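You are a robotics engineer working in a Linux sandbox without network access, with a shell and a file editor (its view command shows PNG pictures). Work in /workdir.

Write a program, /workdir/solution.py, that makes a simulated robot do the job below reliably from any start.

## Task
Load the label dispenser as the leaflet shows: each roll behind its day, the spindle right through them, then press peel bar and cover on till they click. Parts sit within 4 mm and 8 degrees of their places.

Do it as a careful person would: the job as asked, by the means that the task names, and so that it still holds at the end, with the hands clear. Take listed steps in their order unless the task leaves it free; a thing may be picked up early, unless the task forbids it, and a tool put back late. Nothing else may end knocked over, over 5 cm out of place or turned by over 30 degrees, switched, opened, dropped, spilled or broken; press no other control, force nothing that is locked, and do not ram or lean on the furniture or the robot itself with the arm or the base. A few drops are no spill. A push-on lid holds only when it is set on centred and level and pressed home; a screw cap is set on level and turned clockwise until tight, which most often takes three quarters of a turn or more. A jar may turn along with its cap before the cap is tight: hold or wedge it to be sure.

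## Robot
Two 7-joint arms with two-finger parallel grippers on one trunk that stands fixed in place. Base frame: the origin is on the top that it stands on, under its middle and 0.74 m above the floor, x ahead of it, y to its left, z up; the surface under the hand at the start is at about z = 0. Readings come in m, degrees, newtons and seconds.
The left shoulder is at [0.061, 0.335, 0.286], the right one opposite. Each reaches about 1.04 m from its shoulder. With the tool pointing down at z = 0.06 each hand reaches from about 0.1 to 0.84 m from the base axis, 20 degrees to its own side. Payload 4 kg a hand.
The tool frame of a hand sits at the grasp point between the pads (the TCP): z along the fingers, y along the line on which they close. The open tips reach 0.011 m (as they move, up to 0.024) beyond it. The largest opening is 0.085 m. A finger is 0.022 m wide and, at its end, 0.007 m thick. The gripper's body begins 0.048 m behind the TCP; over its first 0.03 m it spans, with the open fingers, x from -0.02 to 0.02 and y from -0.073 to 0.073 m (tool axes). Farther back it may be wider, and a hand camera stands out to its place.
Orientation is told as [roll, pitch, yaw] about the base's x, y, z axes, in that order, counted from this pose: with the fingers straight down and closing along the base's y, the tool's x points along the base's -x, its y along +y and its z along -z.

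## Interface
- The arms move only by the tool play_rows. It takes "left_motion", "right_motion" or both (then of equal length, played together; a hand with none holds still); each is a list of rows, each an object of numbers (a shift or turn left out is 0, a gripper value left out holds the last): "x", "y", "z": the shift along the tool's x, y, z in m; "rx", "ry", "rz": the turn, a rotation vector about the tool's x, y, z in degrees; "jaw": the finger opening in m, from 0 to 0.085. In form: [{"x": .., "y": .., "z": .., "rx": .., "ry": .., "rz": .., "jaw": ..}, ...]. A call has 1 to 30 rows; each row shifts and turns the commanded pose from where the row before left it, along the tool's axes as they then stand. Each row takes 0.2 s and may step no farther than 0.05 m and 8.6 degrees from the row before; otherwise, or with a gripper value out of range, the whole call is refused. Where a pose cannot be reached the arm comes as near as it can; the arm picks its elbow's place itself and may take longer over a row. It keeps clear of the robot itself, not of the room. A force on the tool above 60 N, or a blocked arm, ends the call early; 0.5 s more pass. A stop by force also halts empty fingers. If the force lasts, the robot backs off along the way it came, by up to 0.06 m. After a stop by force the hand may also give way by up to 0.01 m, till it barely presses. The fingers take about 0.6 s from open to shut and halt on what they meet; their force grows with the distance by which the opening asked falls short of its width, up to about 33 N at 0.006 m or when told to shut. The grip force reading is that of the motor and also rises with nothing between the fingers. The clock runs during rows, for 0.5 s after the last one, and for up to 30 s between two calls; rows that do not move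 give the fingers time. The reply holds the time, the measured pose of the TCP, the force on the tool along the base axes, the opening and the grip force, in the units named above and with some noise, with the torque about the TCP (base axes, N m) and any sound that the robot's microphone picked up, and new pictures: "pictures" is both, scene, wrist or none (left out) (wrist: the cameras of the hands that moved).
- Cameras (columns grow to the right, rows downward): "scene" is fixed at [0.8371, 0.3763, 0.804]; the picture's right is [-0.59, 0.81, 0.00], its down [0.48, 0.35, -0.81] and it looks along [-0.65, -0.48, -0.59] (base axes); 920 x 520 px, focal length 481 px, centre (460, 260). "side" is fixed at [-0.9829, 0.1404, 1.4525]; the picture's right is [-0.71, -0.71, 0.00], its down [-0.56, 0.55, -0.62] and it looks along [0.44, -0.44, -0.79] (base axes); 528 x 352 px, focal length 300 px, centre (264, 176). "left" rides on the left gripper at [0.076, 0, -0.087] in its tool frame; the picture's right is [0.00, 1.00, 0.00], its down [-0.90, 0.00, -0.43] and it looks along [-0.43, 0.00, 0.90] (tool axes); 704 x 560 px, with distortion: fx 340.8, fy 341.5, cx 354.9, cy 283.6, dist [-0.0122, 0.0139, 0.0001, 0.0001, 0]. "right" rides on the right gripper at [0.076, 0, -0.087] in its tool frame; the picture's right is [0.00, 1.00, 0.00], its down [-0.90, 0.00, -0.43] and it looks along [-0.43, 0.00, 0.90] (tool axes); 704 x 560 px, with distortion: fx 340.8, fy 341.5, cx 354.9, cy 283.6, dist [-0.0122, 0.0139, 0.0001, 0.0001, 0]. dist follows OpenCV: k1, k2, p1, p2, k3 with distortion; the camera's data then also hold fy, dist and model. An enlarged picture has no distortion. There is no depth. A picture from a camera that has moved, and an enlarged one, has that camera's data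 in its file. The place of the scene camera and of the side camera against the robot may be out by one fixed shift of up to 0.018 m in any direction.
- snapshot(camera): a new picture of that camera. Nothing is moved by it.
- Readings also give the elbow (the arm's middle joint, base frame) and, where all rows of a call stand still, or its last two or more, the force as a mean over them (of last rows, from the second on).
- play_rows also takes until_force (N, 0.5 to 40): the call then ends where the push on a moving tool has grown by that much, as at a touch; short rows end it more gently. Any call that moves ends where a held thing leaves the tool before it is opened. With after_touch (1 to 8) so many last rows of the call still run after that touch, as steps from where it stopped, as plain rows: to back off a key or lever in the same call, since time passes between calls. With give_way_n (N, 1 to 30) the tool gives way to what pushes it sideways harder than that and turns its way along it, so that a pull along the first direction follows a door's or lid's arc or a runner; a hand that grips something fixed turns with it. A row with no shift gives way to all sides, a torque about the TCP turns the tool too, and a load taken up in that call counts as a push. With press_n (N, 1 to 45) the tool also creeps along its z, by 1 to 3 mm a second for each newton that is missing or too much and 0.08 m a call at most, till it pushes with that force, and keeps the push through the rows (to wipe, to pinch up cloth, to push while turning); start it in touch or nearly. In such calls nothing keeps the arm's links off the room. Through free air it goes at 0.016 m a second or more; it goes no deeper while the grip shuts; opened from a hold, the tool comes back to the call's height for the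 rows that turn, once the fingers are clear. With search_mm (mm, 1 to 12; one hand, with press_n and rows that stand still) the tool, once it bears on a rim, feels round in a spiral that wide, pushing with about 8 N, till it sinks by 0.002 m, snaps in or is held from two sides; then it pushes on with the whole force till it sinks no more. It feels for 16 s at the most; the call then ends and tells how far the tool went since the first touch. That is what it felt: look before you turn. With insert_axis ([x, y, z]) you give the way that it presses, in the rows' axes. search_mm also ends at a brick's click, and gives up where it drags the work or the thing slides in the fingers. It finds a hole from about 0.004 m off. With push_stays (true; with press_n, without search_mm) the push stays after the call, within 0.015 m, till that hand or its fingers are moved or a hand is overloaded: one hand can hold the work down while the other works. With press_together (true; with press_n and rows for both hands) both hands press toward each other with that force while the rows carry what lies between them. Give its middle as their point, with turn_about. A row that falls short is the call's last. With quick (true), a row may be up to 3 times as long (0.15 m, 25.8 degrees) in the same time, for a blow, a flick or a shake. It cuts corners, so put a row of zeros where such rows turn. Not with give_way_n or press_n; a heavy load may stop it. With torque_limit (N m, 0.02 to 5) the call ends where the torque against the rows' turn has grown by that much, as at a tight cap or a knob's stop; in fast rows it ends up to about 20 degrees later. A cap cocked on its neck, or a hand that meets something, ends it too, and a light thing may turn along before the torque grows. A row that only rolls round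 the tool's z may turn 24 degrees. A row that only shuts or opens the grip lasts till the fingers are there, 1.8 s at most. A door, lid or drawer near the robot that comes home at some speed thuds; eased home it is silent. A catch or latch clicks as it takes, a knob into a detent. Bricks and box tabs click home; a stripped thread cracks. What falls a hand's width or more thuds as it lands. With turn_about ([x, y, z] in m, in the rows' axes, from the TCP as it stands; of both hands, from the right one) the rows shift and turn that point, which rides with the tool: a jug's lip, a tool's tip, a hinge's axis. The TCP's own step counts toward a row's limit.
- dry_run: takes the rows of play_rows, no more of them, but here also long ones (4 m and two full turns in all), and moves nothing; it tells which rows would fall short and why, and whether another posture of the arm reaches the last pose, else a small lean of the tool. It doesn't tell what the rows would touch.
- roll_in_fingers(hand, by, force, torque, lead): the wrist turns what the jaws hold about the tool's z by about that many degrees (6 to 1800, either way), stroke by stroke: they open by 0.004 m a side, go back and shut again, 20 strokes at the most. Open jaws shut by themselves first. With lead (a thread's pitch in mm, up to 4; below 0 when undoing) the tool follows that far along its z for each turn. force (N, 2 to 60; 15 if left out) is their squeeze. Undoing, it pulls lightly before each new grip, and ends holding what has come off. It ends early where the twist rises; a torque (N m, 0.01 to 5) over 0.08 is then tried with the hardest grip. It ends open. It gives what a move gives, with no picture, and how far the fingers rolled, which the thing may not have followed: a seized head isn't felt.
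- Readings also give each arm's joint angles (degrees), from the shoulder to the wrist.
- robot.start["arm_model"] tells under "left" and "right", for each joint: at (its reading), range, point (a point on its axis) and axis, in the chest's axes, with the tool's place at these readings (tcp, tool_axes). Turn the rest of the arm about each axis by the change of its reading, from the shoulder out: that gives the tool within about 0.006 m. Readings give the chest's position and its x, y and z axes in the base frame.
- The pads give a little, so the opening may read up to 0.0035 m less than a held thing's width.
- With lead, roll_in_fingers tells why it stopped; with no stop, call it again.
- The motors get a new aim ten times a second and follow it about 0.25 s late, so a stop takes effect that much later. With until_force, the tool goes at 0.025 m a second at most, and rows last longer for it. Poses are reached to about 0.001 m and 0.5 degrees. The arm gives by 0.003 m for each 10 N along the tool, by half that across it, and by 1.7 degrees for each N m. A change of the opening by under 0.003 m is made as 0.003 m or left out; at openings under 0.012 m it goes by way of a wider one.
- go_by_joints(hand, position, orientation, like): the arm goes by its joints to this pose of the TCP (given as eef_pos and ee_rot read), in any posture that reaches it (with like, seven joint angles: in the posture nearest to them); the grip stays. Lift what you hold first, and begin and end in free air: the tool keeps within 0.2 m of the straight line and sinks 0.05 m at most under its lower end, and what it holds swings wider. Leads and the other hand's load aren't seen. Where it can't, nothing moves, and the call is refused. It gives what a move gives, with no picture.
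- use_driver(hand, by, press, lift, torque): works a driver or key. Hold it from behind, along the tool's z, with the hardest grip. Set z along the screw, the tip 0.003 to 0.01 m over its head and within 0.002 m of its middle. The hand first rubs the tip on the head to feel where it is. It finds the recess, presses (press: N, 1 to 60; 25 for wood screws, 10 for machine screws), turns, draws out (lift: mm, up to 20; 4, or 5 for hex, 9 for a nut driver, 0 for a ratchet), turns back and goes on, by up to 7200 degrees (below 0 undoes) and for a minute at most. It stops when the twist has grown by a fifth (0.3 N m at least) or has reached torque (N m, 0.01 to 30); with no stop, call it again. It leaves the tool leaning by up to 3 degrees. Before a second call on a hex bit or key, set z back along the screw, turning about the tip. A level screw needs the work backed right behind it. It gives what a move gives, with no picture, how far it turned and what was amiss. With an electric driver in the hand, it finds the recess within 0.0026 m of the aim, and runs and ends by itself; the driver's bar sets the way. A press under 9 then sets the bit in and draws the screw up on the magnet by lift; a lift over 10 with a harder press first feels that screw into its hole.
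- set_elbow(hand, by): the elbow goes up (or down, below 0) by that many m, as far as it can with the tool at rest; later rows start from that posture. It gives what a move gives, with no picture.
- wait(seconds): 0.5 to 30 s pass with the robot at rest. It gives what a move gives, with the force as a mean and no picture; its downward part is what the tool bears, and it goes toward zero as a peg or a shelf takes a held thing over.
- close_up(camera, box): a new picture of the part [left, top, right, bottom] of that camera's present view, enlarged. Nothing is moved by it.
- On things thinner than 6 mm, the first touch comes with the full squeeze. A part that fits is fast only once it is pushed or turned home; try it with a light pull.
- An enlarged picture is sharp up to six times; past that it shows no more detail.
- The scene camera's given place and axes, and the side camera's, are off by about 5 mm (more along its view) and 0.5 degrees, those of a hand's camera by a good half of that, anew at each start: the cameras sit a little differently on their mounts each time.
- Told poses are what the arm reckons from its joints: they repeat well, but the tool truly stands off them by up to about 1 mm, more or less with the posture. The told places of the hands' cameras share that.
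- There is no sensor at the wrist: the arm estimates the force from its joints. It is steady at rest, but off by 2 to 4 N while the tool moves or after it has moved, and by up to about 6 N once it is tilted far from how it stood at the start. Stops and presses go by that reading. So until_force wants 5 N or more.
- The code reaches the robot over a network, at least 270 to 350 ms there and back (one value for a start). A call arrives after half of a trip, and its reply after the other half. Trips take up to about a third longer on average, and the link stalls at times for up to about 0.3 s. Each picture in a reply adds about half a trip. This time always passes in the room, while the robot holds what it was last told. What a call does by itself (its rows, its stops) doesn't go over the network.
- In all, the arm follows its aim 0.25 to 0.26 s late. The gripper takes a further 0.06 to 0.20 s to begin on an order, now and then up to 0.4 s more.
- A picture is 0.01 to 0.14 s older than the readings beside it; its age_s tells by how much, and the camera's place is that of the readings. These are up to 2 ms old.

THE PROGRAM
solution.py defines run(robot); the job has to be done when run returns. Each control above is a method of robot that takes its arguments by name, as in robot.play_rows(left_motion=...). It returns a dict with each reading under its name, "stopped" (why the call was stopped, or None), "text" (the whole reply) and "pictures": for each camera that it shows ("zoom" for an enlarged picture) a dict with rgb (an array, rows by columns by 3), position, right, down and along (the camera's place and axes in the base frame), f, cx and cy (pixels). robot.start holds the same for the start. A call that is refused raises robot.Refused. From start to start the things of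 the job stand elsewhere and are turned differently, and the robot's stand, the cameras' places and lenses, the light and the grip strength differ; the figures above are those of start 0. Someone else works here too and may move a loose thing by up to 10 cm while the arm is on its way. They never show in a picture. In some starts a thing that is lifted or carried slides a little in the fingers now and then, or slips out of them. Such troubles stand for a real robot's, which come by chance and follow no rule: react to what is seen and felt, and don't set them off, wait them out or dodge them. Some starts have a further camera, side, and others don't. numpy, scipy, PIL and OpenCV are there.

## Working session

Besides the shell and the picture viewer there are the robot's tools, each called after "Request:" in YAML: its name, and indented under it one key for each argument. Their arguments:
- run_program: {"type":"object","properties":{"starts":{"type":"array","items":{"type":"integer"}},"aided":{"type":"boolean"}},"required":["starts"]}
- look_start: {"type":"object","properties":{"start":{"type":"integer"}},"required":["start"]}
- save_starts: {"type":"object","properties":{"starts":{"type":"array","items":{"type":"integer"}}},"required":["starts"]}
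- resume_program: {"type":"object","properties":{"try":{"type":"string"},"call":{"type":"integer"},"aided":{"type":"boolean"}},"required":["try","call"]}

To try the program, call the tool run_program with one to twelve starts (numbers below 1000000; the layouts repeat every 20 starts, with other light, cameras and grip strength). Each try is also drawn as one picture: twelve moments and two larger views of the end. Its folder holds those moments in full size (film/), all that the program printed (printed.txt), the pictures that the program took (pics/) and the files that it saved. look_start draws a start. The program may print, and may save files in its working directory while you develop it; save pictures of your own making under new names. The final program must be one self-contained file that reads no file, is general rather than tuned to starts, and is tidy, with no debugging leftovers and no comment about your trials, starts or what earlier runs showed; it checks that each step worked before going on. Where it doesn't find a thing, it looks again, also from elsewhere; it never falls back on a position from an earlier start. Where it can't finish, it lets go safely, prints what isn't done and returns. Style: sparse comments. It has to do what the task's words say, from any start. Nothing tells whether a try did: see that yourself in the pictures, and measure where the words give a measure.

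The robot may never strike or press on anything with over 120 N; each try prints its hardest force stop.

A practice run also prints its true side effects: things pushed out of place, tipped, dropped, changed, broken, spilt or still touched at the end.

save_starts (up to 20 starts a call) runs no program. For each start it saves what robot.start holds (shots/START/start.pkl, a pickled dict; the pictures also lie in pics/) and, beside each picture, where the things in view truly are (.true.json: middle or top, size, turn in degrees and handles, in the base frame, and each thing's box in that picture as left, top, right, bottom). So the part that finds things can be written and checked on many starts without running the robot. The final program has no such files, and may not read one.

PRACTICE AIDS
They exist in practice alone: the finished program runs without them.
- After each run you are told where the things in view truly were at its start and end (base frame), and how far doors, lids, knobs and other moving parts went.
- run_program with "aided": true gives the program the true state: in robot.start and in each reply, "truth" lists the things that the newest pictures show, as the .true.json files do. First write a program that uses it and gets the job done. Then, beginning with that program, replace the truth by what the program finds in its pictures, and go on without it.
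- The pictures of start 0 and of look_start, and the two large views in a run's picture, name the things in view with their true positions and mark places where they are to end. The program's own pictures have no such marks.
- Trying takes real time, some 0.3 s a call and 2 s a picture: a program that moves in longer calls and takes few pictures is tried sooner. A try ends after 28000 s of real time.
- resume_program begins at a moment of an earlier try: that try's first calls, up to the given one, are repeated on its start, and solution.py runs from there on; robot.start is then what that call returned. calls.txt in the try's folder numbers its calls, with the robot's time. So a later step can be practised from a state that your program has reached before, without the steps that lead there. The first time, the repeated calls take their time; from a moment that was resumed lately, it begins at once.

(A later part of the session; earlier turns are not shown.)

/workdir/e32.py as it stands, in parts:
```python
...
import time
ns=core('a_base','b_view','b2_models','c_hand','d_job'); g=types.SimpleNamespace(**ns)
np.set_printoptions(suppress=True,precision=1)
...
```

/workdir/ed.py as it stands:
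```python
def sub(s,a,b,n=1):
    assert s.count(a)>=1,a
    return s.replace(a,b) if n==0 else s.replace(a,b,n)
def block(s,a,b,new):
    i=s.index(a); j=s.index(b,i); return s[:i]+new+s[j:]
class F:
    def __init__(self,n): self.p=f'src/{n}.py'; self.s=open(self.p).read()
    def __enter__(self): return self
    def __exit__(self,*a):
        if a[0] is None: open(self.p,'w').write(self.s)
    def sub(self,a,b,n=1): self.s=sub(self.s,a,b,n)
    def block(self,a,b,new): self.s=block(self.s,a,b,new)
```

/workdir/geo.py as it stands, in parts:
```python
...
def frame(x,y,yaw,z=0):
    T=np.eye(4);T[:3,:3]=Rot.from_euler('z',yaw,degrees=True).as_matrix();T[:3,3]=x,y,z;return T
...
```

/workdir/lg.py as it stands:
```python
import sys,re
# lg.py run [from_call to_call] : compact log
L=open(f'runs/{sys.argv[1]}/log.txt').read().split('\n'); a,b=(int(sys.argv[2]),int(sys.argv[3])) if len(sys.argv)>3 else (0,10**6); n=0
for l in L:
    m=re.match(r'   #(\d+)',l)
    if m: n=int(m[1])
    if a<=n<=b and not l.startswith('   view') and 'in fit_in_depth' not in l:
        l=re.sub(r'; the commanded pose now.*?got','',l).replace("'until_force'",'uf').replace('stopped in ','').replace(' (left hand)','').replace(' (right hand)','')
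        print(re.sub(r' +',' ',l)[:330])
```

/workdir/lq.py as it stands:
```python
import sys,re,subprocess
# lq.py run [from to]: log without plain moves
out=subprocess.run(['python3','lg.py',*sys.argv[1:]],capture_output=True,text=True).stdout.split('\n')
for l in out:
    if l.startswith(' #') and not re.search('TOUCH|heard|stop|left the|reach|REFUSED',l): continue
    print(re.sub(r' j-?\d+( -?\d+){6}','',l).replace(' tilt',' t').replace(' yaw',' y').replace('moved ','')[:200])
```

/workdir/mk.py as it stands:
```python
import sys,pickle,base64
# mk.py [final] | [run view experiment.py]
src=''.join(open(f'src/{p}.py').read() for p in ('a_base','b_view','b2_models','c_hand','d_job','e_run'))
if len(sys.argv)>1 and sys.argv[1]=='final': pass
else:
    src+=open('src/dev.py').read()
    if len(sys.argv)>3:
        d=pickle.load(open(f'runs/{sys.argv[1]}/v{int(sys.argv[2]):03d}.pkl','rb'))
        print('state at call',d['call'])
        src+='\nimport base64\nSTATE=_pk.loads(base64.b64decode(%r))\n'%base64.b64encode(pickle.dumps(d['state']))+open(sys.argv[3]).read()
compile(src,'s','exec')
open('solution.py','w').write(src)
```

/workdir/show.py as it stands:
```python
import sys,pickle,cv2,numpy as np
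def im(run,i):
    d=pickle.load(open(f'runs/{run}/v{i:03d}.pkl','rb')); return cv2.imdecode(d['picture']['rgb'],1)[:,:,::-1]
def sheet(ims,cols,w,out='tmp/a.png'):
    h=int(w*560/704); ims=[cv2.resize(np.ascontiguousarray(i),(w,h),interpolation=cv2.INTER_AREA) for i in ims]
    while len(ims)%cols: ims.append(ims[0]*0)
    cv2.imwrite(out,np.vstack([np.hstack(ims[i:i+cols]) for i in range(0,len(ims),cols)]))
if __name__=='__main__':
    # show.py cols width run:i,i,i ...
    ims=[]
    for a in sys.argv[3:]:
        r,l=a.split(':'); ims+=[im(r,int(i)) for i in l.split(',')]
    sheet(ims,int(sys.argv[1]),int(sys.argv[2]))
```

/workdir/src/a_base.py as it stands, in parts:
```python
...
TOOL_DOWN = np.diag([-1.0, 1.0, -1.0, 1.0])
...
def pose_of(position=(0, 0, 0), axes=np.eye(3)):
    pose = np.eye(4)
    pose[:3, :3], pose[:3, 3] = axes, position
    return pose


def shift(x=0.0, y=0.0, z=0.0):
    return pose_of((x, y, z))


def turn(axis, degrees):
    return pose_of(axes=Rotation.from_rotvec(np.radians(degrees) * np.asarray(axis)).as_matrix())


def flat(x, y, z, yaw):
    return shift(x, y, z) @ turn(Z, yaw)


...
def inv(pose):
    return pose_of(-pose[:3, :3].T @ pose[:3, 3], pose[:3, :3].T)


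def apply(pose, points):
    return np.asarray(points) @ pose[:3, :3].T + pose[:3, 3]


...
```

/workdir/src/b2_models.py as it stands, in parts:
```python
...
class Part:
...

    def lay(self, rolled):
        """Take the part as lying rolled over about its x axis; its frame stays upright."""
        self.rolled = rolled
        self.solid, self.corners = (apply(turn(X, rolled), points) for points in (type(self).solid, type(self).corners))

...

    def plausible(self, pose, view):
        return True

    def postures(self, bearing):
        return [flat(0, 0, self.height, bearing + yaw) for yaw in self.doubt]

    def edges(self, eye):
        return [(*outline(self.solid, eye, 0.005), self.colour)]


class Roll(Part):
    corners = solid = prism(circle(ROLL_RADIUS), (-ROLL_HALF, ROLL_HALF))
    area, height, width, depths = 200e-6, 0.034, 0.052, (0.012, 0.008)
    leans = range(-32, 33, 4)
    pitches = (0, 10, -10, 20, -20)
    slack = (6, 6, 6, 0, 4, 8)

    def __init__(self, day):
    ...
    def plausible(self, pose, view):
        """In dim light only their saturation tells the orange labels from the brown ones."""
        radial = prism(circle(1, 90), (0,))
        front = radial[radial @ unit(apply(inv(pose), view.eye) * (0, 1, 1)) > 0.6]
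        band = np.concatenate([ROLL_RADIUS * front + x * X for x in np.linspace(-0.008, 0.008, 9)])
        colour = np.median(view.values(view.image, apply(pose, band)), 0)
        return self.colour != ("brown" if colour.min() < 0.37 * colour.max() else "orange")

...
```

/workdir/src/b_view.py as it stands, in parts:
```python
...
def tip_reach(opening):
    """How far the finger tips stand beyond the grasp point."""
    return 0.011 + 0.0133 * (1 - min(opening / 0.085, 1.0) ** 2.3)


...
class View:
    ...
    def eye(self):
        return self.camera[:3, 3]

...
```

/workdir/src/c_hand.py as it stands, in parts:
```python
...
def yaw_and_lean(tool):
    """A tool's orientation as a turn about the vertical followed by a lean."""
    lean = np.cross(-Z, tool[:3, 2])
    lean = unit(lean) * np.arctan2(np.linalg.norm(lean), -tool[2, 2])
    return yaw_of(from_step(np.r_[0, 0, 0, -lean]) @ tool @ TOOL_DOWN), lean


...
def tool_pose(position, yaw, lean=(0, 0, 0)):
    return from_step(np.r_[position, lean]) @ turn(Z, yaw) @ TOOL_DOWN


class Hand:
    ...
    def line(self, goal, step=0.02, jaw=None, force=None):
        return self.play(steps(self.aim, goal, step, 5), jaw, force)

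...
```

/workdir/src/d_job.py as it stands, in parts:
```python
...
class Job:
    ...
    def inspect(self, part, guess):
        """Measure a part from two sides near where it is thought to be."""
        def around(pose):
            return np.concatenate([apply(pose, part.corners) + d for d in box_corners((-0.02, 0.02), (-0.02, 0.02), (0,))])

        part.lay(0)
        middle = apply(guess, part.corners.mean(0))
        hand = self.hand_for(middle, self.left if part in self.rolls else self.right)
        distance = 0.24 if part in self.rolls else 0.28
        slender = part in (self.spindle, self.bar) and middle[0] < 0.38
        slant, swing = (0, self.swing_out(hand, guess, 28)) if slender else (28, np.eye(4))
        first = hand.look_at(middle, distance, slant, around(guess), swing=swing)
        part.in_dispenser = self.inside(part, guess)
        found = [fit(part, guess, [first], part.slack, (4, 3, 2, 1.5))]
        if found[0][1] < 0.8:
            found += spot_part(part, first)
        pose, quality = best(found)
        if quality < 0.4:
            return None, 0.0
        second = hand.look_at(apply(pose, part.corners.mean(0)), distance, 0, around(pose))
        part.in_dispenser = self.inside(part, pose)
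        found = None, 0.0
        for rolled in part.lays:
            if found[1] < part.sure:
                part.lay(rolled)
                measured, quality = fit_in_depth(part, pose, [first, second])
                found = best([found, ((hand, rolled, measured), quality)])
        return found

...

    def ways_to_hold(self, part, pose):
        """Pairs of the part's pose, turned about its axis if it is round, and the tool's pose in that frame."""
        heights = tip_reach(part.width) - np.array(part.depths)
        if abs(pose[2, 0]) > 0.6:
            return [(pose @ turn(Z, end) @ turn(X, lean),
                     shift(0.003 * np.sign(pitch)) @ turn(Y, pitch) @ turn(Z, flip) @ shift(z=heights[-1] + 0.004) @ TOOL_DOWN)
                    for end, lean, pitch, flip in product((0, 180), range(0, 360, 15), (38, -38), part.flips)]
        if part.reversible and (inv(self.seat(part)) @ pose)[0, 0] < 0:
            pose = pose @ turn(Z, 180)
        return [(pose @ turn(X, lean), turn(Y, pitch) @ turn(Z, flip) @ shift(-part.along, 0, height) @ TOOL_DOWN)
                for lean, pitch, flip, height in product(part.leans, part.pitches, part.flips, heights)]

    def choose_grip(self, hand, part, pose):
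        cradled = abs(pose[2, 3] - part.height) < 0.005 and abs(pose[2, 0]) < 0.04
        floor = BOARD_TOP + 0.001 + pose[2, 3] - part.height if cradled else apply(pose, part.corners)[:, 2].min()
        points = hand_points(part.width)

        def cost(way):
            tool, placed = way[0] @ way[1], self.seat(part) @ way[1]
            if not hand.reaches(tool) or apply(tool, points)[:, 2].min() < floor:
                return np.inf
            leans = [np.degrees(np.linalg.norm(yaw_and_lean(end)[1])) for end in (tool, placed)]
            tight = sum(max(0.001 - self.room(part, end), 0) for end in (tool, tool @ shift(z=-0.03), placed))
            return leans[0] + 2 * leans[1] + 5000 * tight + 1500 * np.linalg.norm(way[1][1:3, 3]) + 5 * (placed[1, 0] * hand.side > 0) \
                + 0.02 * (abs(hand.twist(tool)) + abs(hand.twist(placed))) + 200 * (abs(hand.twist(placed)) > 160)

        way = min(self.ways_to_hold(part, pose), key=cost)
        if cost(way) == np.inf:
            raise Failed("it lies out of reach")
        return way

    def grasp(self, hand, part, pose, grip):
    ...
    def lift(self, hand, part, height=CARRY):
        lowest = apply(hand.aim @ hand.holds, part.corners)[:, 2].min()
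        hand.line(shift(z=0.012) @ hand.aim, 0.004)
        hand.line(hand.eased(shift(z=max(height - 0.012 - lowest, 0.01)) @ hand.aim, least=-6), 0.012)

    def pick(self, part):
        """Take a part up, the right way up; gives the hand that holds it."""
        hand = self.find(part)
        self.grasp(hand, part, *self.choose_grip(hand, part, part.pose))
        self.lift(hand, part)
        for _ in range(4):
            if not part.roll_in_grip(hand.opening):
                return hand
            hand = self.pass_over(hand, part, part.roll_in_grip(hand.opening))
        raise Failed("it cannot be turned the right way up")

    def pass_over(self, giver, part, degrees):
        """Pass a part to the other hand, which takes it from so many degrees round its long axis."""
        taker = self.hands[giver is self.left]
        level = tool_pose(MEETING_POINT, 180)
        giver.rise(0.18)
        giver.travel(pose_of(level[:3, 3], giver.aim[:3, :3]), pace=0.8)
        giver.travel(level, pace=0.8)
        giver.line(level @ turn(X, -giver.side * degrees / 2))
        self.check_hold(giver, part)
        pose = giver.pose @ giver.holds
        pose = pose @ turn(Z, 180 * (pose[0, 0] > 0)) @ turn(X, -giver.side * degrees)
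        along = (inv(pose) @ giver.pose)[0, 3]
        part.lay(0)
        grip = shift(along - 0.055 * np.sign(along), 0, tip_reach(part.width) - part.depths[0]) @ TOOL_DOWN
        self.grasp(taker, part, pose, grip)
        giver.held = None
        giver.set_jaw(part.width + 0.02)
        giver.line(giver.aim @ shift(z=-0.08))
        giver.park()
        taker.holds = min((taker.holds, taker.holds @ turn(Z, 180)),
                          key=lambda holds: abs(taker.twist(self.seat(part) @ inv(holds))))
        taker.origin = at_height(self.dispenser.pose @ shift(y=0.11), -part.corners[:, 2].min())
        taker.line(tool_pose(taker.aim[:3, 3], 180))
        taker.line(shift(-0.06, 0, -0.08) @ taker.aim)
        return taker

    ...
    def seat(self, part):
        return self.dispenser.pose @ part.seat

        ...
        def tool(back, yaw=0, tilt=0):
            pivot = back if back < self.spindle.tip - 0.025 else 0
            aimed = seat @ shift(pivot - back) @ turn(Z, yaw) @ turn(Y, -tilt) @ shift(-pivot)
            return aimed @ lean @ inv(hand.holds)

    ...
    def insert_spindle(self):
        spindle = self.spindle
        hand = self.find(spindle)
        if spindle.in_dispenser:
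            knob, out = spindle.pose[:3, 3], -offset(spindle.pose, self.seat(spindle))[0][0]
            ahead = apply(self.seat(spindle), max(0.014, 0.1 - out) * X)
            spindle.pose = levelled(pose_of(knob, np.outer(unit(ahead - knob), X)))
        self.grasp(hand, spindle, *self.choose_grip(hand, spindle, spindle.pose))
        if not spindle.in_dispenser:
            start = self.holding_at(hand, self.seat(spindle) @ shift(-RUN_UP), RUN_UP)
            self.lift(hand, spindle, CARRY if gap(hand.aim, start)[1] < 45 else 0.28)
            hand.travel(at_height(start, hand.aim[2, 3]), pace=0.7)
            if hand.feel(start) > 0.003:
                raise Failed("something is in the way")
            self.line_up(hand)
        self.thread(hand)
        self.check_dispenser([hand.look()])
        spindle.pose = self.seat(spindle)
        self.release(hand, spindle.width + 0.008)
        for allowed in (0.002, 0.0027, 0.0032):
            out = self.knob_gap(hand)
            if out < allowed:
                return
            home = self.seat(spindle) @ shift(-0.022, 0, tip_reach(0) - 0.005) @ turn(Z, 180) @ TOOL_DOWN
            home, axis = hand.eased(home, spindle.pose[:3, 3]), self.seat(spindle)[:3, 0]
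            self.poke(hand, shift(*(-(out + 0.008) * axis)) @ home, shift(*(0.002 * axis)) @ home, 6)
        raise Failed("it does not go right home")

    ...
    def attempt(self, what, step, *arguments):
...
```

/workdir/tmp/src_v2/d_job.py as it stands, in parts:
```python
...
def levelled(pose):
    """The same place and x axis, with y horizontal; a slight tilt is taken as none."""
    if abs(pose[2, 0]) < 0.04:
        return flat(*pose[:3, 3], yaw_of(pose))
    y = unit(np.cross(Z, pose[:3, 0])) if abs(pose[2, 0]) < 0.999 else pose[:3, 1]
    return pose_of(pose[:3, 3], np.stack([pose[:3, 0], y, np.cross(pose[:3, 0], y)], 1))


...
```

```bash
cd /workdir && python3 lg.py 029_start9 | cut -c1-170 | sed 's/ F\[[^]]*\]//' | grep -v "^ *File\|^ *~" | sed -n 18,190p
```

```text
 #19 t=503 l [357.6 87.5 259.4] [90.3, 0.3, 179.3] w85.1 j-16 47 -4 132 -76 87 89 
 #20 t=505 l [358.3 52.5 259.4] [90.2, 0.4, 179.3] {uf: 7} w85.1 j-11 47 -7 133 -82 84 90 
fit cover in grasp v[6]: [412.1 -3.5 260.8] yaw 179.43 tilt 0.16 q=0.70 moved [-0.1 0.5 0.2 -0. -0. 0.4]
 #22 t=508 l [357.6 12.4 260.6] [90.3, -0.2, 179.3] {uf: 7} w85.1 j-6 47 -10 133 -90 82 91 
fit cover in grasp v[7]: [412.2 -3.5 260.9] yaw 179.43 tilt 0.20 q=0.70 moved [-0.1 0.1 0. -0. -0. 0. ]
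 #24 t=510 l [357.7 12.8 261. ] [90.2, -0.1, 179.3] w62.6 j-6 47 -10 134 -90 82 90 
 #25 t=512 r [4.123e+02 1.000e-01 2.604e+02] [-90.0, 0.0, 179.6] w83.3 j-6 48 -13 124 -91 79 82 
 #26 t=514 r [411.8 -80.3 260.9] [-90.0, 0.1, 179.5] w83.3 j-16 47 -8 124 -79 85 80 
 #27 t=519 r [ 449.1 -449.8 280.7] [-0.2, 0.0, -90.4] w83.3 j-15 15 2 93 0 71 107 
 #28 t=524 l [357.6 12.4 260.9] [-0.1, 0.0, 179.9] w62.6 j46 19 0 91 0 69 -46 
 #29 t=526 l [297.2 12.5 180.3] [0.0, 0.0, 180.0] w62.6 j51 20 -2 106 0 52 -54 
 #30 t=531 l [365.3 85. 180.7] [0.3, -0.3, 90.1] w62.6 j22 21 -21 106 9 53 41 
 #31 t=538 l [365.4 85.9 30.1] [0.3, -0.3, 90.1] {uf: 7} w62.6 j29 38 -12 116 16 27 35 
 #32 t=539 l [365.8 85.2 28.3] [0.2, -0.3, 90.1] {uf: 7} w62.6 j29 38 -12 116 17 27 35 row 2: TOUCH
 #33 t=541 l [366.1 85.3 26.3] [0.1, 0.1, 90.1] {uf: 7} w62.6 j29 38 -12 116 17 26 35 row 3: TOUCH
 #34 t=542 l [365.8 85.4 25.9] [0.1, 0.1, 90.1] w72.8 j29 38 -12 116 17 26 35 
 #35 t=543 l [365.3 85.9 38.3] [0.1, 0.1, 90.2] w72.8 j28 36 -13 116 16 28 35 
 #36 t=545 l [365.1 85.2 101.4] [0.0, 0.1, 90.1] w72.8 j25 29 -17 113 13 39 38 
 #37 t=546 l [365. 85.6 140.3] [0.0, 0.1, 90.1] w73.1 j24 25 -19 110 11 45 40 
 #38 t=551 l [448.6 450.8 279.8] [0.1, 0.1, 90.2] w84.7 j-24 15 -9 93 2 71 104 
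 #39 t=556 r [367.7 83.3 137.8] [-0.3, -2.4, -90.6] w83.3 j47 39 -10 83 9 60 28 
fit cover in inspect v[8]: [365.5 34.9 9.1] yaw -89.56 tilt -0.01 q=0.66 moved [-4.4 -0.3 15.6 -0. 0. 0.5]
 #41 t=559 r [366. 6. 159.] [0.0, 25.3, -90.4] w83.3 j8 26 -33 115 -12 26 62 
fit cover in inspect v[8, 9]: None rolled 0 q=0.00
fit cover in inspect v[8, 9]: [365.6 33.8 6.1] yaw -89.53 tilt 0.00 rolled 180 q=0.75
 #43 t=564 r [365.5 66.6 107.5] [-0.4, 10.0, -90.2] w83.3 j38 35 -13 100 2 38 38 
 #44 t=566 r [364.9 72.7 72.9] [-0.4, 10.0, -90.2] {uf: 7} w83.3 j39 39 -13 100 2 33 37 
fit cover in grasp v[10]: [365.7 34.9 8.4] yaw -89.48 tilt -0.00 q=0.66 moved [-1.1 0.1 2.3 0. 0. 0. ]
 #46 t=569 r [366.3 80.2 36.9] [-0.4, 10.0, -90.2] {uf: 7} w83.3 j40 43 -12 100 3 28 37 
fit cover in grasp v[11]: [365.7 35.8 9.1] yaw -89.54 tilt -0.00 q=0.37 moved [-0.9 0. 0.7 0. 0. -0.1]
 #48 t=571 r [365.6 80.2 37.4] [-0.4, 10.1, -90.0] w63.3 j40 43 -12 100 3 28 37 
 #49 t=573 r [366.4 80.8 48.9] [-0.3, 10.1, -89.9] w63.3 j40 42 -12 100 3 30 37 
 #50 t=574 r [366.1 80.6 91.4] [-0.4, 10.1, -89.9] w63.3 j39 38 -13 98 3 36 37 
 #51 t=576 r [366.8 80.6 162.2] [0.0, 9.9, -89.9] w0.0 j40 31 -13 94 1 47 38 row 5: the held thing left the tool (measured)
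PRINT cover: it slipped out of the fingers
 #52 t=581 r [ 449.3 -450.6 280.3] [0.1, 0.3, -90.2] w85.1 j-18 15 0 93 0 71 107 
 #53 t=586 l [243.7 33. 165.1] [2.7, 16.7, 90.8] w84.7 j18 13 -32 127 -10 30 48 
fit dispenser in see_dispenser v[12]: [257.2 29.4 7.7] yaw -90.11 tilt 0.00 q=0.89 moved [ 1.3 1.4 -0.3 0. 0. -0.1]
 #55 t=592 l [449. 451.2 279.2] [0.2, 0.1, 90.0] w84.7 j-25 15 -9 93 2 71 104 
 #56 t=597 r [365.3 87.5 148.7] [0.1, -2.6, -90.0] w85.1 j47 38 -12 82 10 62 27 
fit cover in inspect v[13]: [366.9 36.1 6.1] yaw -89.31 tilt 0.10 q=0.00 moved [0. 0. 0. 0. 0. 0.]
 #58 t=600 r [366. 71.3 266.3] [0.0, 10.5, -90.0] w85.1 j35 24 -18 85 1 62 37 
 #60 t=602 r [385.7 88.1 168.5] [0.0, -2.4, -89.9] w85.1 j45 38 -12 78 10 66 30 
fit cover in inspect v[15]: [386.1 28.2 16.3] yaw -100.03 tilt -0.05 q=0.52 moved [ 7.8 0.8 -8.8 -0. 0. -0.9]
 #62 t=605 r [385. -2.3 166.3] [0.0, 25.5, -90.0] w85.1 j6 26 -33 112 -12 29 65 
fit cover in inspect v[15, 16]: [387.2 32.4 25.5] yaw -97.52 tilt -1.58 rolled 0 q=0.31
fit cover in inspect v[15, 16]: [387.4 30. 6.5] yaw -100.24 tilt 0.00 rolled 180 q=0.70
 #64 t=612 r [284.3 114.4 189.4] [-0.2, -2.7, -90.0] w85.1 j54 34 -14 82 9 66 18 
fit cover in inspect v[17]: [281.7 57.7 42.4] yaw 174.24 tilt -0.73 q=0.32 moved [ 1.8 4.5 -3.4 -0. 0.3 8.8]
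 #66 t=615 r [279.5 19.9 178.5] [0.0, 25.3, -90.3] w85.1 j16 17 -34 123 -16 23 55 
fit cover in inspect v[17, 18]: [283.3 56.7 39.8] yaw -179.38 tilt 5.55 rolled 0 q=0.43
fit cover in inspect v[17, 18]: [281.1 44.1 15.3] yaw 179.85 tilt 0.00 rolled 180 q=0.36
 #68 t=623 r [418.9 35.1 264.9] [0.0, 10.3, -90.2] w85.1 j26 26 -21 83 2 64 43 
 #70 t=626 r [386.9 82.8 154.3] [-0.1, -2.7, -90.1] w85.1 j43 39 -16 79 13 64 27 
fit cover in inspect v[20]: [387.4 32. 10.3] yaw -99.92 tilt 0.03 q=0.69 moved [-1.1 -0.7 -0.4 -0. 0.1 0.3]
 #72 t=629 r [386.3 2.7 160.4] [0.1, 25.2, -90.0] w85.1 j4 29 -37 112 -6 28 59 
fit cover in inspect v[20, 21]: None rolled 0 q=0.00
fit cover in inspect v[20, 21]: [387.5 29.9 5.8] yaw -100.23 tilt 0.00 rolled 180 q=0.69
 #74 t=635 r [281.2 112.7 169.4] [0.1, -2.7, -90.3] w85.1 j53 35 -17 85 12 63 15 
fit cover in inspect v[22]: [281.1 67.4 32.6] yaw -178.06 tilt -0.22 q=0.23 moved [ 0.7 -7. 7.3 -0. -0.2 0.4]
 #76 t=638 r [279.6 18.5 177.9] [0.1, 25.3, -90.2] w85.1 j12 18 -39 124 -12 22 52 
fit cover in inspect v[22, 23]: [279.5 57.1 42.9] yaw -179.75 tilt -5.48 rolled 0 q=0.39
fit cover in inspect v[22, 23]: [281.5 44.7 17.5] yaw -179.99 tilt 0.00 rolled 180 q=0.34
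 #78 t=646 r [298.8 34.6 265.8] [0.2, 10.6, -89.8] w85.1 j28 16 -30 98 3 58 31 
 #80 t=649 r [418.9 184.8 265.4] [-0.1, 10.4, -89.9] w85.1 j41 42 -25 56 11 75 29 
 #82 t=652 r [298.9 185.2 265.3] [0.0, 10.5, -89.8] w85.1 j47 33 -26 73 10 66 17 
 #84 t=655 r [203.8 46.6 263.9] [-1.0, 7.8, -90.2] w85.1 j41 13 -30 102 3 59 18 
 #86 t=659 r [393.8 61.9 107.7] [-0.1, 10.1, -100.3] w85.1 j32 37 -20 98 10 38 23 
 #87 t=661 r [394.7 67.9 74.1] [0.0, 10.1, -100.2] {uf: 7} w85.1 j34 40 -18 98 12 33 22 
fit cover in grasp v[28]: [387.4 31.1 8.4] yaw -100.14 tilt -0.00 q=0.63 moved [-1. -0.2 1.9 -0. 0. 0.1]
 #89 t=664 r [395.4 75.8 36.1] [-0.1, 10.1, -100.3] {uf: 7} w85.1 j36 45 -17 98 13 29 21 
fit cover in grasp v[29]: [387.6 31.9 9.1] yaw -99.98 tilt -0.00 q=0.44 moved [-0.9 0. 0.7 0. 0. 0.2]
 #91 t=666 r [395.3 76.1 36.6] [0.0, 10.2, -100.2] w62.6 j36 45 -17 98 13 29 21 
 #92 t=668 r [395.6 76.2 49. ] [0.0, 10.2, -100.3] w62.6 j35 43 -17 98 13 31 21 
 #93 t=670 r [395.6 76.5 91.2] [0.0, 10.2, -100.2] w62.6 j34 39 -19 96 11 36 22 
 #94 t=672 r [395.1 76.3 180. ] [0.0, 10.0, -100.3] w51.1 j33 32 -22 90 8 50 23 row 6: the held thing left the tool (measured)
PRINT cover: it slipped out of the fingers
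 #95 t=677 r [ 450. -451.1 279.8] [0.2, 0.2, -90.2] w85.1 j-28 16 -14 93 3 71 103 
 #96 t=682 l [244.2 33.6 164.8] [2.7, 16.6, 90.6] w84.7 j18 13 -32 127 -10 30 48 
fit dispenser in see_dispenser v[30]: [257.3 29.4 7.8] yaw -90.13 tilt 0.00 q=0.87 moved [ 0. 0.1 -0.2 0. 0. -0. ]
 #98 t=687 l [449.5 451.1 278.6] [0.3, 0.2, 90.0] w84.7 j-25 16 -10 93 2 71 104 
 #99 t=692 r [384.7 84.3 149.7] [0.1, -2.5, -89.8] w85.1 j40 41 -22 80 17 64 24 
fit cover in inspect v[31]: [387.1 32.4 6.5] yaw -100.00 tilt 0.10 q=0.00 moved [0. 0. 0. 0. 0. 0.]
 #101 t=695 r [396.8 44.3 170.7] [0.0, 25.3, -89.9] w85.1 j8 32 -40 105 2 31 47 
fit cover in inspect v[31, 32]: None rolled 0 q=0.00
fit cover in inspect v[31, 32]: [398.8 66.2 5. ] yaw -100.82 tilt 0.00 rolled 180 q=0.71
 #103 t=702 r [404.7 98.5 107.2] [-0.1, 9.8, -100.7] w85.1 j36 40 -19 90 11 42 21 
 #104 t=704 r [405.4 105. 72.7] [-0.1, 9.9, -100.6] {uf: 7} w85.1 j37 44 -17 91 12 37 20 
fit cover in grasp v[33]: [399. 67.4 7.6] yaw -100.76 tilt -0.00 q=0.63 moved [-1.3 -0.1 2.6 0. 0. 0.1]
 #106 t=707 r [407.5 112.6 35.2] [-0.1, 9.9, -100.7] {uf: 7} w85.1 j39 48 -16 90 13 34 19 
fit cover in grasp v[34]: [399.1 68.4 8.9] yaw -100.88 tilt -0.00 q=0.41 moved [-1. -0. 1.3 -0. 0. -0.1]
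 #108 t=710 r [407.5 112.5 35.7] [0.0, 10.0, -100.7] w63.3 j39 48 -16 91 13 33 19 
 #109 t=711 r [407.9 112.3 47.9] [0.0, 10.0, -100.7] w63.3 j38 47 -17 90 12 35 19 
 #110 t=712 r [407.4 112.6 90.3] [0.0, 10.0, -100.7] w63.3 j38 43 -18 89 11 40 20 
 #111 t=714 r [407.8 113.1 181.1] [0.0, 10.1, -100.7] w63.3 j36 36 -20 82 9 53 21 
 #112 t=717 r [4.101e+02 4.000e-01 2.605e+02] [0.0, 10.1, -100.7] w63.3 j22 22 -24 90 3 60 33 
 #113 t=722 r [4.103e+02 2.000e-01 2.599e+02] [0.0, 0.2, -179.9] w63.3 j40 25 -4 82 2 72 -44 
 #114 t=726 r [410.7 0.5 260.3] [-90.0, -0.2, 179.9] w63.3 j-19 53 -31 124 -88 65 82 
fit cover in check_hold v[35]: [360.7 18. 258.4] yaw -170.18 tilt 0.11 slid [ 1.1 0.3 -0.8 0. 0. 0.2]
 #116 t=733 l [339.7 84.5 259.6] [70.0, -15.7, -167.7] w76.6 j-21 26 -14 141 -81 65 58 
 #117 t=735 l [346.3 49.8 259.1] [90.1, -0.3, -170.3] {uf: 7} w77.3 j-45 70 -57 144 -105 38 115 
fit cover in grasp v[36]: [359.6 19.7 260.5] yaw -170.21 tilt 0.21 q=0.80 moved [ 1. 0.3 0.6 -0. -0. 0. ]
 #119 t=738 l [351.8 10.1 260.7] [90.0, -0.4, -170.3] {uf: 7} w76.6 j-35 69 -57 144 -116 43 122 
fit cover in grasp v[37]: [359.4 19.6 260.5] yaw -170.22 tilt 0.11 q=0.80 moved [ 0.2 0.1 -0.1 0. -0. -0.1]
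 #121 t=741 l [351.6 10.3 260.6] [90.0, -0.4, -170.3] w62.6 j-35 69 -57 144 -116 43 122 
 #122 t=742 r [410.5 0.6 260.2] [-89.9, 0.1, 180.0] w83.6 j-19 53 -31 124 -87 65 82 
 #123 t=744 r [410.7 -80.1 260.5] [-89.8, 0.0, -179.8] w83.6 j-28 51 -26 123 -74 71 77 
 #124 t=750 r [ 451.5 -449.8 280.1] [0.1, 0.2, -89.6] w83.6 j-30 16 -16 93 4 71 102 
 #125 t=754 l [351.9 11.2 260.9] [-0.1, -0.4, 179.9] w62.6 j3 41 -79 89 -139 -83 94 
 #126 t=756 l [291.4 11.1 181. ] [0.1, -0.4, 179.9] w62.6 j7 43 -76 105 -135 -69 81 
 #127 t=761 l [283.1 10.8 180.4] [0.3, 0.0, 90.1] w62.6 j7 58 -94 106 -122 -84 156 
 #128 t=763 l [283.5 39. 180.9] [0.3, 0.0, 90.1] w62.6 j2 57 -96 110 -122 -83 156 
 #129 t=767 l [282.8 39.1 97.3] [0.3, 0.0, 90.1] {uf: 7} w62.6 j5 64 -87 117 -112 -76 150 
fit cover in check_hold v[38]: [284.1 30.3 105.6] yaw -90.04 tilt 0.14 slid [-1.1 0.4 0.5 0. -0. 0.1]
fit dispenser in check_dispenser v[38]: [257.4 29.6 7.7] yaw -90.12 tilt 0.00 q=0.93 moved [-0.3 0.1 -0.1 0. 0. 0. ]
 #131 t=769 l [283. 37.9 88. ] [0.3, 0.0, 90.1] w62.6 j5 65 -86 117 -111 -76 150 
 #132 t=771 l [282.7 37.9 67.9] [0.2, -0.3, 90.1] {uf: 8} w62.6 j6 66 -84 118 -108 -74 148 
 #133 t=774 l [282.4 38.4 64.1] [0.6, 0.0, 90.1] {uf: 30} w62.6 j6 67 -83 118 -108 -73 148 heard: snap | row 11: TOUCH
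 #134 t=776 l [282.4 38.3 64.1] [0.5, -0.2, 90.1] w62.6 j6 67 -83 118 -108 -73 148 
 #135 t=777 l [283.5 37.7 66.8] [-0.1, 0.2, 90.1] w69.3 j6 66 -83 118 -108 -73 148 
 #136 t=778 l [283.3 37.9 78.8] [-0.1, 0.2, 90.1] w69.3 j6 65 -84 118 -109 -74 149 
 #137 t=780 l [283.4 38.2 141.5] [-0.1, 0.3, 90.1] w69.3 j3 59 -91 114 -118 -79 153 
 #138 t=782 l [246.5 33.4 166.7] [2.7, 16.5, 90.6] w85.1 j-7 60 -103 126 -114 -66 148 
 #139 t=788 l [246.1 32.8 164.2] [2.5, 17.0, 90.6] w85.1 j29 12 -19 127 -17 30 56 
fit dispenser in see_dispenser v[39]: [257.2 29.9 8. ] yaw -89.96 tilt 0.00 q=0.89 moved [-0.2 -0.3 -0. 0. 0. 0.2]
fit cover in sits v[39]: [283.2 29.6 75. ] yaw -90.25 tilt 0.59 q=0.73 moved [ 0.3 -0.2 -0.5 -0. -0.6 -0.3]
cpu 32 s
```

```bash
cd /workdir && cat > tmp/p.py <<'EOF'
from ed import *
with F('b2_models') as f:
    f.sub('''    def lay(self, rolled):
        """Take the part as lying rolled over about its x axis; its frame stays upright."""
''','''    def lowest(self, pose):
        return apply(pose, np.r_[self.corners, self.solid])[:, 2].min()

    def lay(self, rolled):
        """Take the part as lying so many degrees round from the right way up; its frame stays upright."""
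''')
    f.sub('''    def plausible(self, pose, view):
        return True
''','''    def plausible(self, pose, view):
        return True

    def ways_to_hold(self, pose):
        """Pairs of the part's pose, turned about its axis if it is round, and the tool's pose in that frame."""
        return [(pose @ turn(X, lean), turn(Z, flip) @ shift(-self.along) @ turn(Y, pitch) @ self.grip(depth))
                for lean, pitch, flip, depth in product(self.leans, self.pitches, self.flips, self.depths)]

    def grip(self, depth):
        return shift(z=tip_reach(self.width) - depth) @ TOOL_DOWN

    def way_to_take_over(self, pose, tool, degrees):
        """The same for a second hand, so many degrees round from the tool that holds the part."""
        pose = pose @ turn(Z, 180 * (pose[0, 0] > 0)) @ turn(X, degrees)
        along = (inv(pose) @ tool)[0, 3]
        return pose, shift(along - 0.055 * np.sign(along)) @ self.grip(self.depths[0])
''')
    f.sub('''    def postures(self, bearing):
        return [flat(0, 0, self.height, yaw) for yaw in range(0, 180, 15)]''','''    def ways_to_hold(self, pose):
        if not self.rolled:
            return super().ways_to_hold(pose)
        pose = pose @ turn(Z, 180 * (pose[2, 0] < 0))
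        return [(pose @ turn(X, spin), turn(Y, 90) @ self.grip(depth)) for spin, depth in product(range(0, 360, 15), (0.007, 0.002))]

    def way_to_take_over(self, pose, tool, degrees):
        return pose_of(pose[:3, 3], (tool @ turn(Y, 90) @ turn(X, -degrees))[:3, :3]), self.grip(self.depths[0])

    def postures(self, bearing):
        return [flat(0, 0, self.height, yaw) for yaw in range(0, 180, 15)]''')
with F('d_job') as f:
    f.block('    def ways_to_hold(self, part, pose):','    def choose_grip','')
    f.sub('''    def choose_grip(self, hand, part, pose):
        cradled''','''    def choose_grip(self, hand, part):
        pose = part.pose
        if part.reversible and (inv(self.seat(part)) @ pose)[0, 0] < 0:
            pose = pose @ turn(Z, 180)
        cradled''')
    f.sub('else apply(pose, part.corners)[:, 2].min()\n        points','else part.lowest(pose)\n        points')
    f.sub('''            tool, placed = way[0] @ way[1], self.seat(part) @ way[1]
''','''            tool = way[0] @ way[1]
            placed = tool if part.rolled else self.seat(part) @ way[1]
''')
    f.sub('''1500 * np.linalg.norm(way[1][1:3, 3]) + 5 * (placed[1, 0] * hand.side > 0) \\''','''1500 * -inv(way[1])[2, 3] * -1 + 5 * (placed[1, 0] * hand.side > 0) \\''')
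    f.sub('way = min(self.ways_to_hold(part, pose), key=cost)','way = min(part.ways_to_hold(pose), key=cost)')
    f.sub('self.choose_grip(hand, part, part.pose)','self.choose_grip(hand, part)')
    f.sub('self.choose_grip(hand, spindle, spindle.pose)','self.choose_grip(hand, spindle)')
    f.sub('lowest = apply(hand.aim @ hand.holds, part.corners)[:, 2].min()','lowest = part.lowest(hand.aim @ hand.holds)')
    f.block('        pose = giver.pose @ giver.holds\n','        giver.held = None','''        part.lay(0)
        self.grasp(taker, part, *part.way_to_take_over(giver.pose @ giver.holds, giver.pose, -giver.side * degrees))
''')
    f.sub("-part.corners[:, 2].min())","-part.lowest(np.eye(4)))")
    f.sub("taker.line(tool_pose(taker.aim[:3, 3], 180))","taker.line(tool_pose(taker.aim[:3, 3], yaw_and_lean(taker.aim)[0]))")
    f.sub("        part.lay(rolled)\n        part.pose = levelled(pose)","        part.lay(90 if part in self.rolls and abs(pose[2, 0]) > 0.7 else rolled)\n        part.pose = levelled(pose)")
EOF
PYTHONPATH=. python3 tmp/p.py; grep -n "def choose_grip" -A26 src/d_job.py
```

```text
198:    def choose_grip(self, hand, part):
199-        pose = part.pose
200-        if part.reversible and (inv(self.seat(part)) @ pose)[0, 0] < 0:
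201-            pose = pose @ turn(Z, 180)
202-        cradled = abs(pose[2, 3] - part.height) < 0.005 and abs(pose[2, 0]) < 0.04
203-        floor = BOARD_TOP + 0.001 + pose[2, 3] - part.height if cradled else part.lowest(pose)
204-        points = hand_points(part.width)
205-
206-        def cost(way):
207-            tool = way[0] @ way[1]
208-            placed = tool if part.rolled else self.seat(part) @ way[1]
209-            if not hand.reaches(tool) or apply(tool, points)[:, 2].min() < floor:
210-                return np.inf
211-            leans = [np.degrees(np.linalg.norm(yaw_and_lean(end)[1])) for end in (tool, placed)]
212-            tight = sum(max(0.001 - self.room(part, end), 0) for end in (tool, tool @ shift(z=-0.03), placed))
213-            return leans[0] + 2 * leans[1] + 5000 * tight + 1500 * -inv(way[1])[2, 3] * -1 + 5 * (placed[1, 0] * hand.side > 0) \
214-                + 0.02 * (abs(hand.twist(tool)) + abs(hand.twist(placed))) + 200 * (abs(hand.twist(placed)) > 160)
215-
216-        way = min(part.ways_to_hold(pose), key=cost)
217-        if cost(way) == np.inf:
218-            raise Failed("it lies out of reach")
219-        return way
220-
221-    def grasp(self, hand, part, pose, grip):
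222-        hover = pose @ grip @ shift(z=-0.075)
223-        opening = min(part.width + part.margin, 0.085)
224-        hand.travel(hand.eased(at_height(hover, max(hover[2, 3], safe_height(hover)))), jaw=opening)
```

```bash
cd /workdir && cat > tmp/p.py <<'EOF'
from ed import *
with F('d_job') as f:
    f.sub("1500 * -inv(way[1])[2, 3] * -1","1500 * tool[2, 3]")
EOF
PYTHONPATH=. python3 tmp/p.py; python3 lq.py 025_start18 | sed -n 18,60p | cut -c1-170; python3 show.py 4 400 025_start18:26,28,29,30,31,32,33,34
```

```text
fit Tuesday roll in grasp v[24]: [331.8 222.3 33.9] y -89.35 t -0.16 q=0.88 [ 0.3 0.4 -0. -0. 0.2 0. ]
fit Tuesday roll in grasp v[25]: [331.5 222.5 33.9] y -89.40 t -0.22 q=0.87 [-0.2 -0.3 -0. -0. 0.1 -0. ]
PRINT Tuesday roll: it has shifted in the fingers
 #92 t=199 l [331.6 222.6 52.8] [0.1, -0.2, 90.9] {uf: 7} F[2.8, -1.8, -0.2] w51.7 row 15: TOUCH
 #93 t=201 l [331.5 222.5 52.4] [0.1, -0.2, 90.9] {uf: 7} F[3.3, -1.9, -1.6] w51.7 row 3: TOUCH
fit dispenser in see_dispenser v[27]: [254.9 31.6 8. ] y -90.24 t 0.00 q=0.96 [-0. 0. 0. 0. 0. -0.]
fit Tuesday roll in inspect v[28]: [330.1 227.2 19.5] y 95.27 t -8.83 q=0.27 [ 4.6 1.3 -14.5 -0. 8.8 4.6]
fit Tuesday roll in inspect v[28, 29]: [331.4 219.9 25.9] y -87.89 t -89.71 side -0.0 q=0.93
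fit Tuesday roll in grasp v[30]: [331.5 220.5 25.5] y 9.29 t 89.62 q=0.34 [-0.4 0.2 -0.5 0. -0. -0.4]
PRINT Tuesday roll: it has been moved
fit dispenser in see_dispenser v[31]: [254.7 31.5 8. ] y -90.24 t 0.00 q=0.98 [ 0.1 -0.2 -0. 0. 0. -0. ]
fit Tuesday roll in inspect v[32]: [331.4 220.6 24.8] y 61.05 t -89.45 q=0.90 [ 1.1 0.6 0. 0. -0.3 0.8]
fit Tuesday roll in inspect v[32, 33]: [331.5 220.2 25.3] y 61.68 t -89.69 side 0.0 q=0.93
fit Tuesday roll in grasp v[34]: [331.3 221.2 24.5] y -27.57 t 88.66 q=0.47 [-0.8 0.4 -0.9 0. 0. -1.4]
 #120 t=258 l [326.2 198.2 45.6] [-1.8, 52.2, -106.2] {uf: 7} F[3.5, -4.2, 1.2] w68.4 row 6: TOUCH
 #121 t=260 l [326.1 198.1 45.3] [-1.8, 52.2, -106.2] {uf: 7} F[3.4, -4.7, 2.5] w68.4 row 2: TOUCH
PRINT Tuesday roll: the fingers met something
fit dispenser in see_dispenser v[35]: [254.7 31.8 7.9] y -90.16 t 0.00 q=0.93 [-0.3 0. -0.1 0. 0. 0.1]
fit Tuesday roll in inspect v[36]: [331.5 220.4 25. ] y 58.84 t -89.44 q=0.90 [ 0.3 0.2 0. 0. -0.1 0.2]
fit Tuesday roll in inspect v[36, 37]: [331.5 220. 25.6] y 36.34 t -89.71 side 0.0 q=0.94
fit Tuesday roll in grasp v[38]: [331.4 220.5 25.4] y -42.13 t 88.98 q=0.43 [-0.3 0.4 -0.4 0. 0.1 -1.1]
 #134 t=293 l [317.5 197.3 49. ] [-1.9, 51.8, -121.6] {uf: 7} F[1.3, -3.8, 0.9] w68.4 row 5: TOUCH
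 #135 t=294 l [317.9 196.8 48.8] [-1.9, 51.7, -121.6] {uf: 7} F[1.1, -4.4, 1.4] w68.4 row 2: TOUCH
PRINT Tuesday roll: the fingers met something
fit dispenser in see_dispenser v[39]: [255. 31.7 8.2] y -90.20 t 0.00 q=0.96 [ 0.1 0.2 0.2 0. 0. -0. ]
fit Tuesday roll in inspect v[40]: [331.5 220.5 25. ] y 58.30 t -89.39 q=0.88 [ 0.6 0.5 -0. 0. -0.1 0.3]
fit Tuesday roll in inspect v[40, 41]: [331.5 220.2 25.4] y 56.90 t -89.61 side 0.0 q=0.94
fit Tuesday roll in grasp v[42]: [331.4 221. 24.4] y -32.10 t 88.79 q=0.45 [-1. 0.3 -0.7 0. 0. -1.3]
 #148 t=325 l [325. 197.7 45.7] [-2.1, 52.3, -106.5] {uf: 7} F[1.5, -7.8, 1.3] w68.4 row 5: TOUCH
 #149 t=326 l [325. 197.7 46. ] [-2.2, 52.2, -106.7] {uf: 7} F[2.0, -4.5, 1.9] w68.4 row 2: TOUCH
PRINT Tuesday roll: the fingers met something
PRINT Not done: Tuesday roll, Wednesday roll, Thursday roll, Friday roll, Saturday roll, Sunday roll, spindle, peel bar, cover
cpu 12 s
```

View /workdir/tmp/a.png

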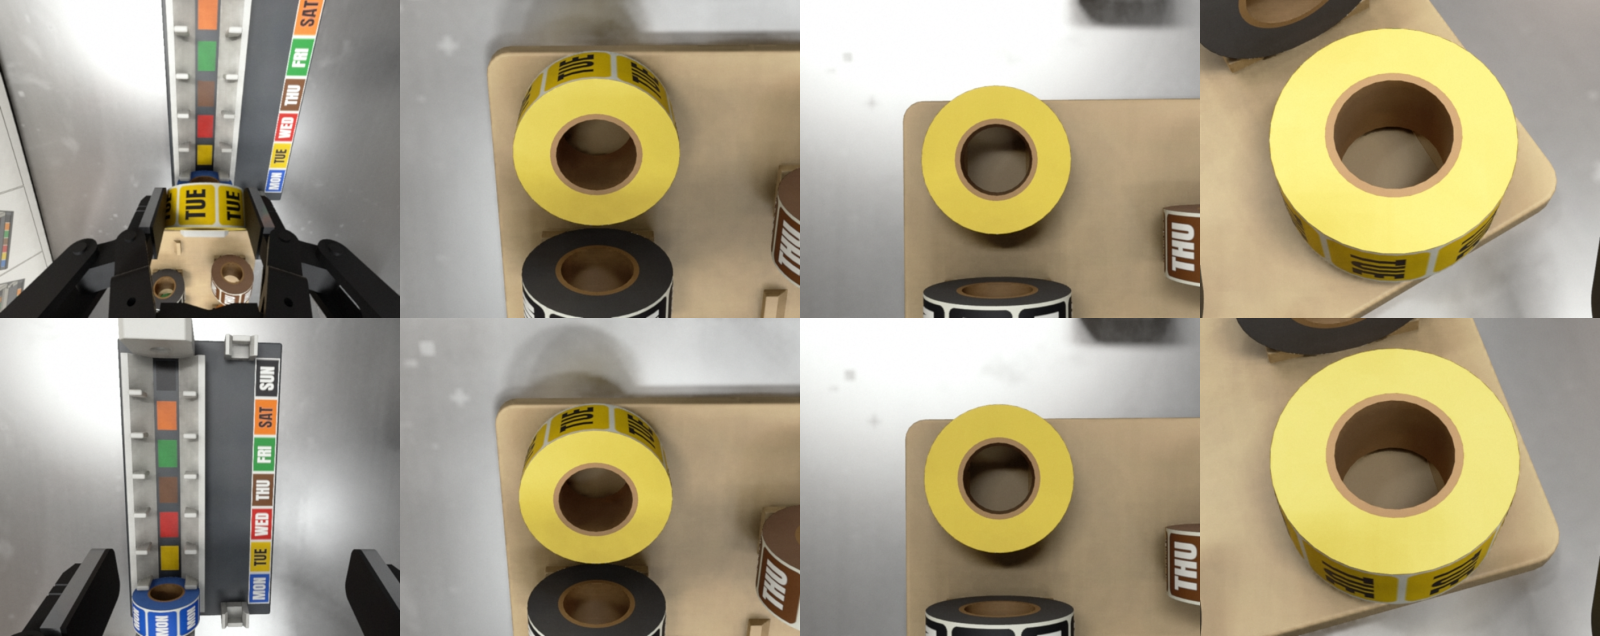

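```bash
cd /workdir && cat > x.py <<'EOF'
def experiment(job, robot):
    for h in job.hands: h.aim = h.pose
    job.attempt("tue", job.load_roll, job.rolls[1])
    job.attempt("wed", job.load_roll, job.rolls[2])
EOF
python3 mk.py 025_start18 27 x.py
```

```text
state at call 99
```

Request:
resume_program:
  try: "025_start18"
  call: 99
  aided: true

```text
start 18: the program crashed; ended at 468 s after 122 calls; force stops 0; side effects: dots tuesday is still touched; picture: runs/030_start18/film.png
truly, at the start (base frame, m): label dispenser middle [0.257, 0.055, 0.032], turned -136.0 degrees; monday label roll middle [0.244, 0.306, 0.034], turned 1.0 degrees; tuesday label roll middle [0.332, 0.224, 0.034], turned 1.0 degrees; wednesday label roll middle [0.329, 0.392, 0.034], turned 1.0 degrees; thursday label roll middle [0.245, 0.25, 0.034], turned 1.0 degrees; friday label roll middle [0.33, 0.336, 0.034], turned 1.0 degrees; saturday label roll middle [0.244, 0.362, 0.034], turned 1.0 degrees; sunday label roll middle [0.331, 0.28, 0.034], turned 1.0 degrees; roll spindle middle [0.316, -0.272, 0.021], turned 180.0 degrees; peel bar middle [0.35, -0.27, 0.023], turned -90.0 degrees; dispenser cover middle [0.417, -0.27, 0.025], turned -90.0 degrees; label dispenser leaflet middle [0.571, 0.118, 0.133], turned -97.0 degrees; roll board middle [0.287, 0.307, 0.007], turned -89.0 degrees; parts rest middle [0.375, -0.27, 0.01], turned -90.0 degrees
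truly, at the end (base frame, m): label dispenser middle [0.255, 0.032, 0.032], turned -90.0 degrees; monday label roll middle [0.282, 0.121, 0.036], turned 0.0 degrees; tuesday label roll middle [0.409, -0.009, 0.251], turned 145.0 degrees; wednesday label roll middle [0.329, 0.392, 0.034], turned -1.0 degrees; thursday label roll middle [0.245, 0.25, 0.034], turned -1.0 degrees; friday label roll middle [0.33, 0.336, 0.034], turned -1.0 degrees; saturday label roll middle [0.244, 0.362, 0.034], turned -1.0 degrees; sunday label roll middle [0.331, 0.28, 0.034], turned -1.0 degrees; roll spindle middle [0.316, -0.272, 0.021], turned 180.0 degrees; peel bar middle [0.35, -0.27, 0.023], turned -90.0 degrees; dispenser cover middle [0.417, -0.27, 0.025], turned -90.0 degrees; parts rest middle [0.375, -0.27, 0.01], turned -90.0 degrees; label dispenser leaflet middle [0.571, 0.118, 0.133], turned -97.0 degrees; roll board middle [0.288, 0.307, 0.007], turned -89.0 degrees
tue: the right arm did not get there
tue: it slipped out of the fingers
tue: the right arm did not get there
tue: the right arm did not get there
tue: the right arm did not get there
Traceback (most recent call last):
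  File "solution.py", line 1634, in run
    experiment(job, robot)
    ~~~~~~~~~~^^^^^^^^^^^^
  File "solution.py", line 1646, in experiment
    job.attempt("tue", job.load_roll, job.rolls[1])
    ~~~~~~~~~~~^^^^^^^^^^^^^^^^^^^^^^^^^^^^^^^^^^^^
  File "solution.py", line 1495, in attempt
    raise Failed(what)
<run_path>.Failed: tue
```

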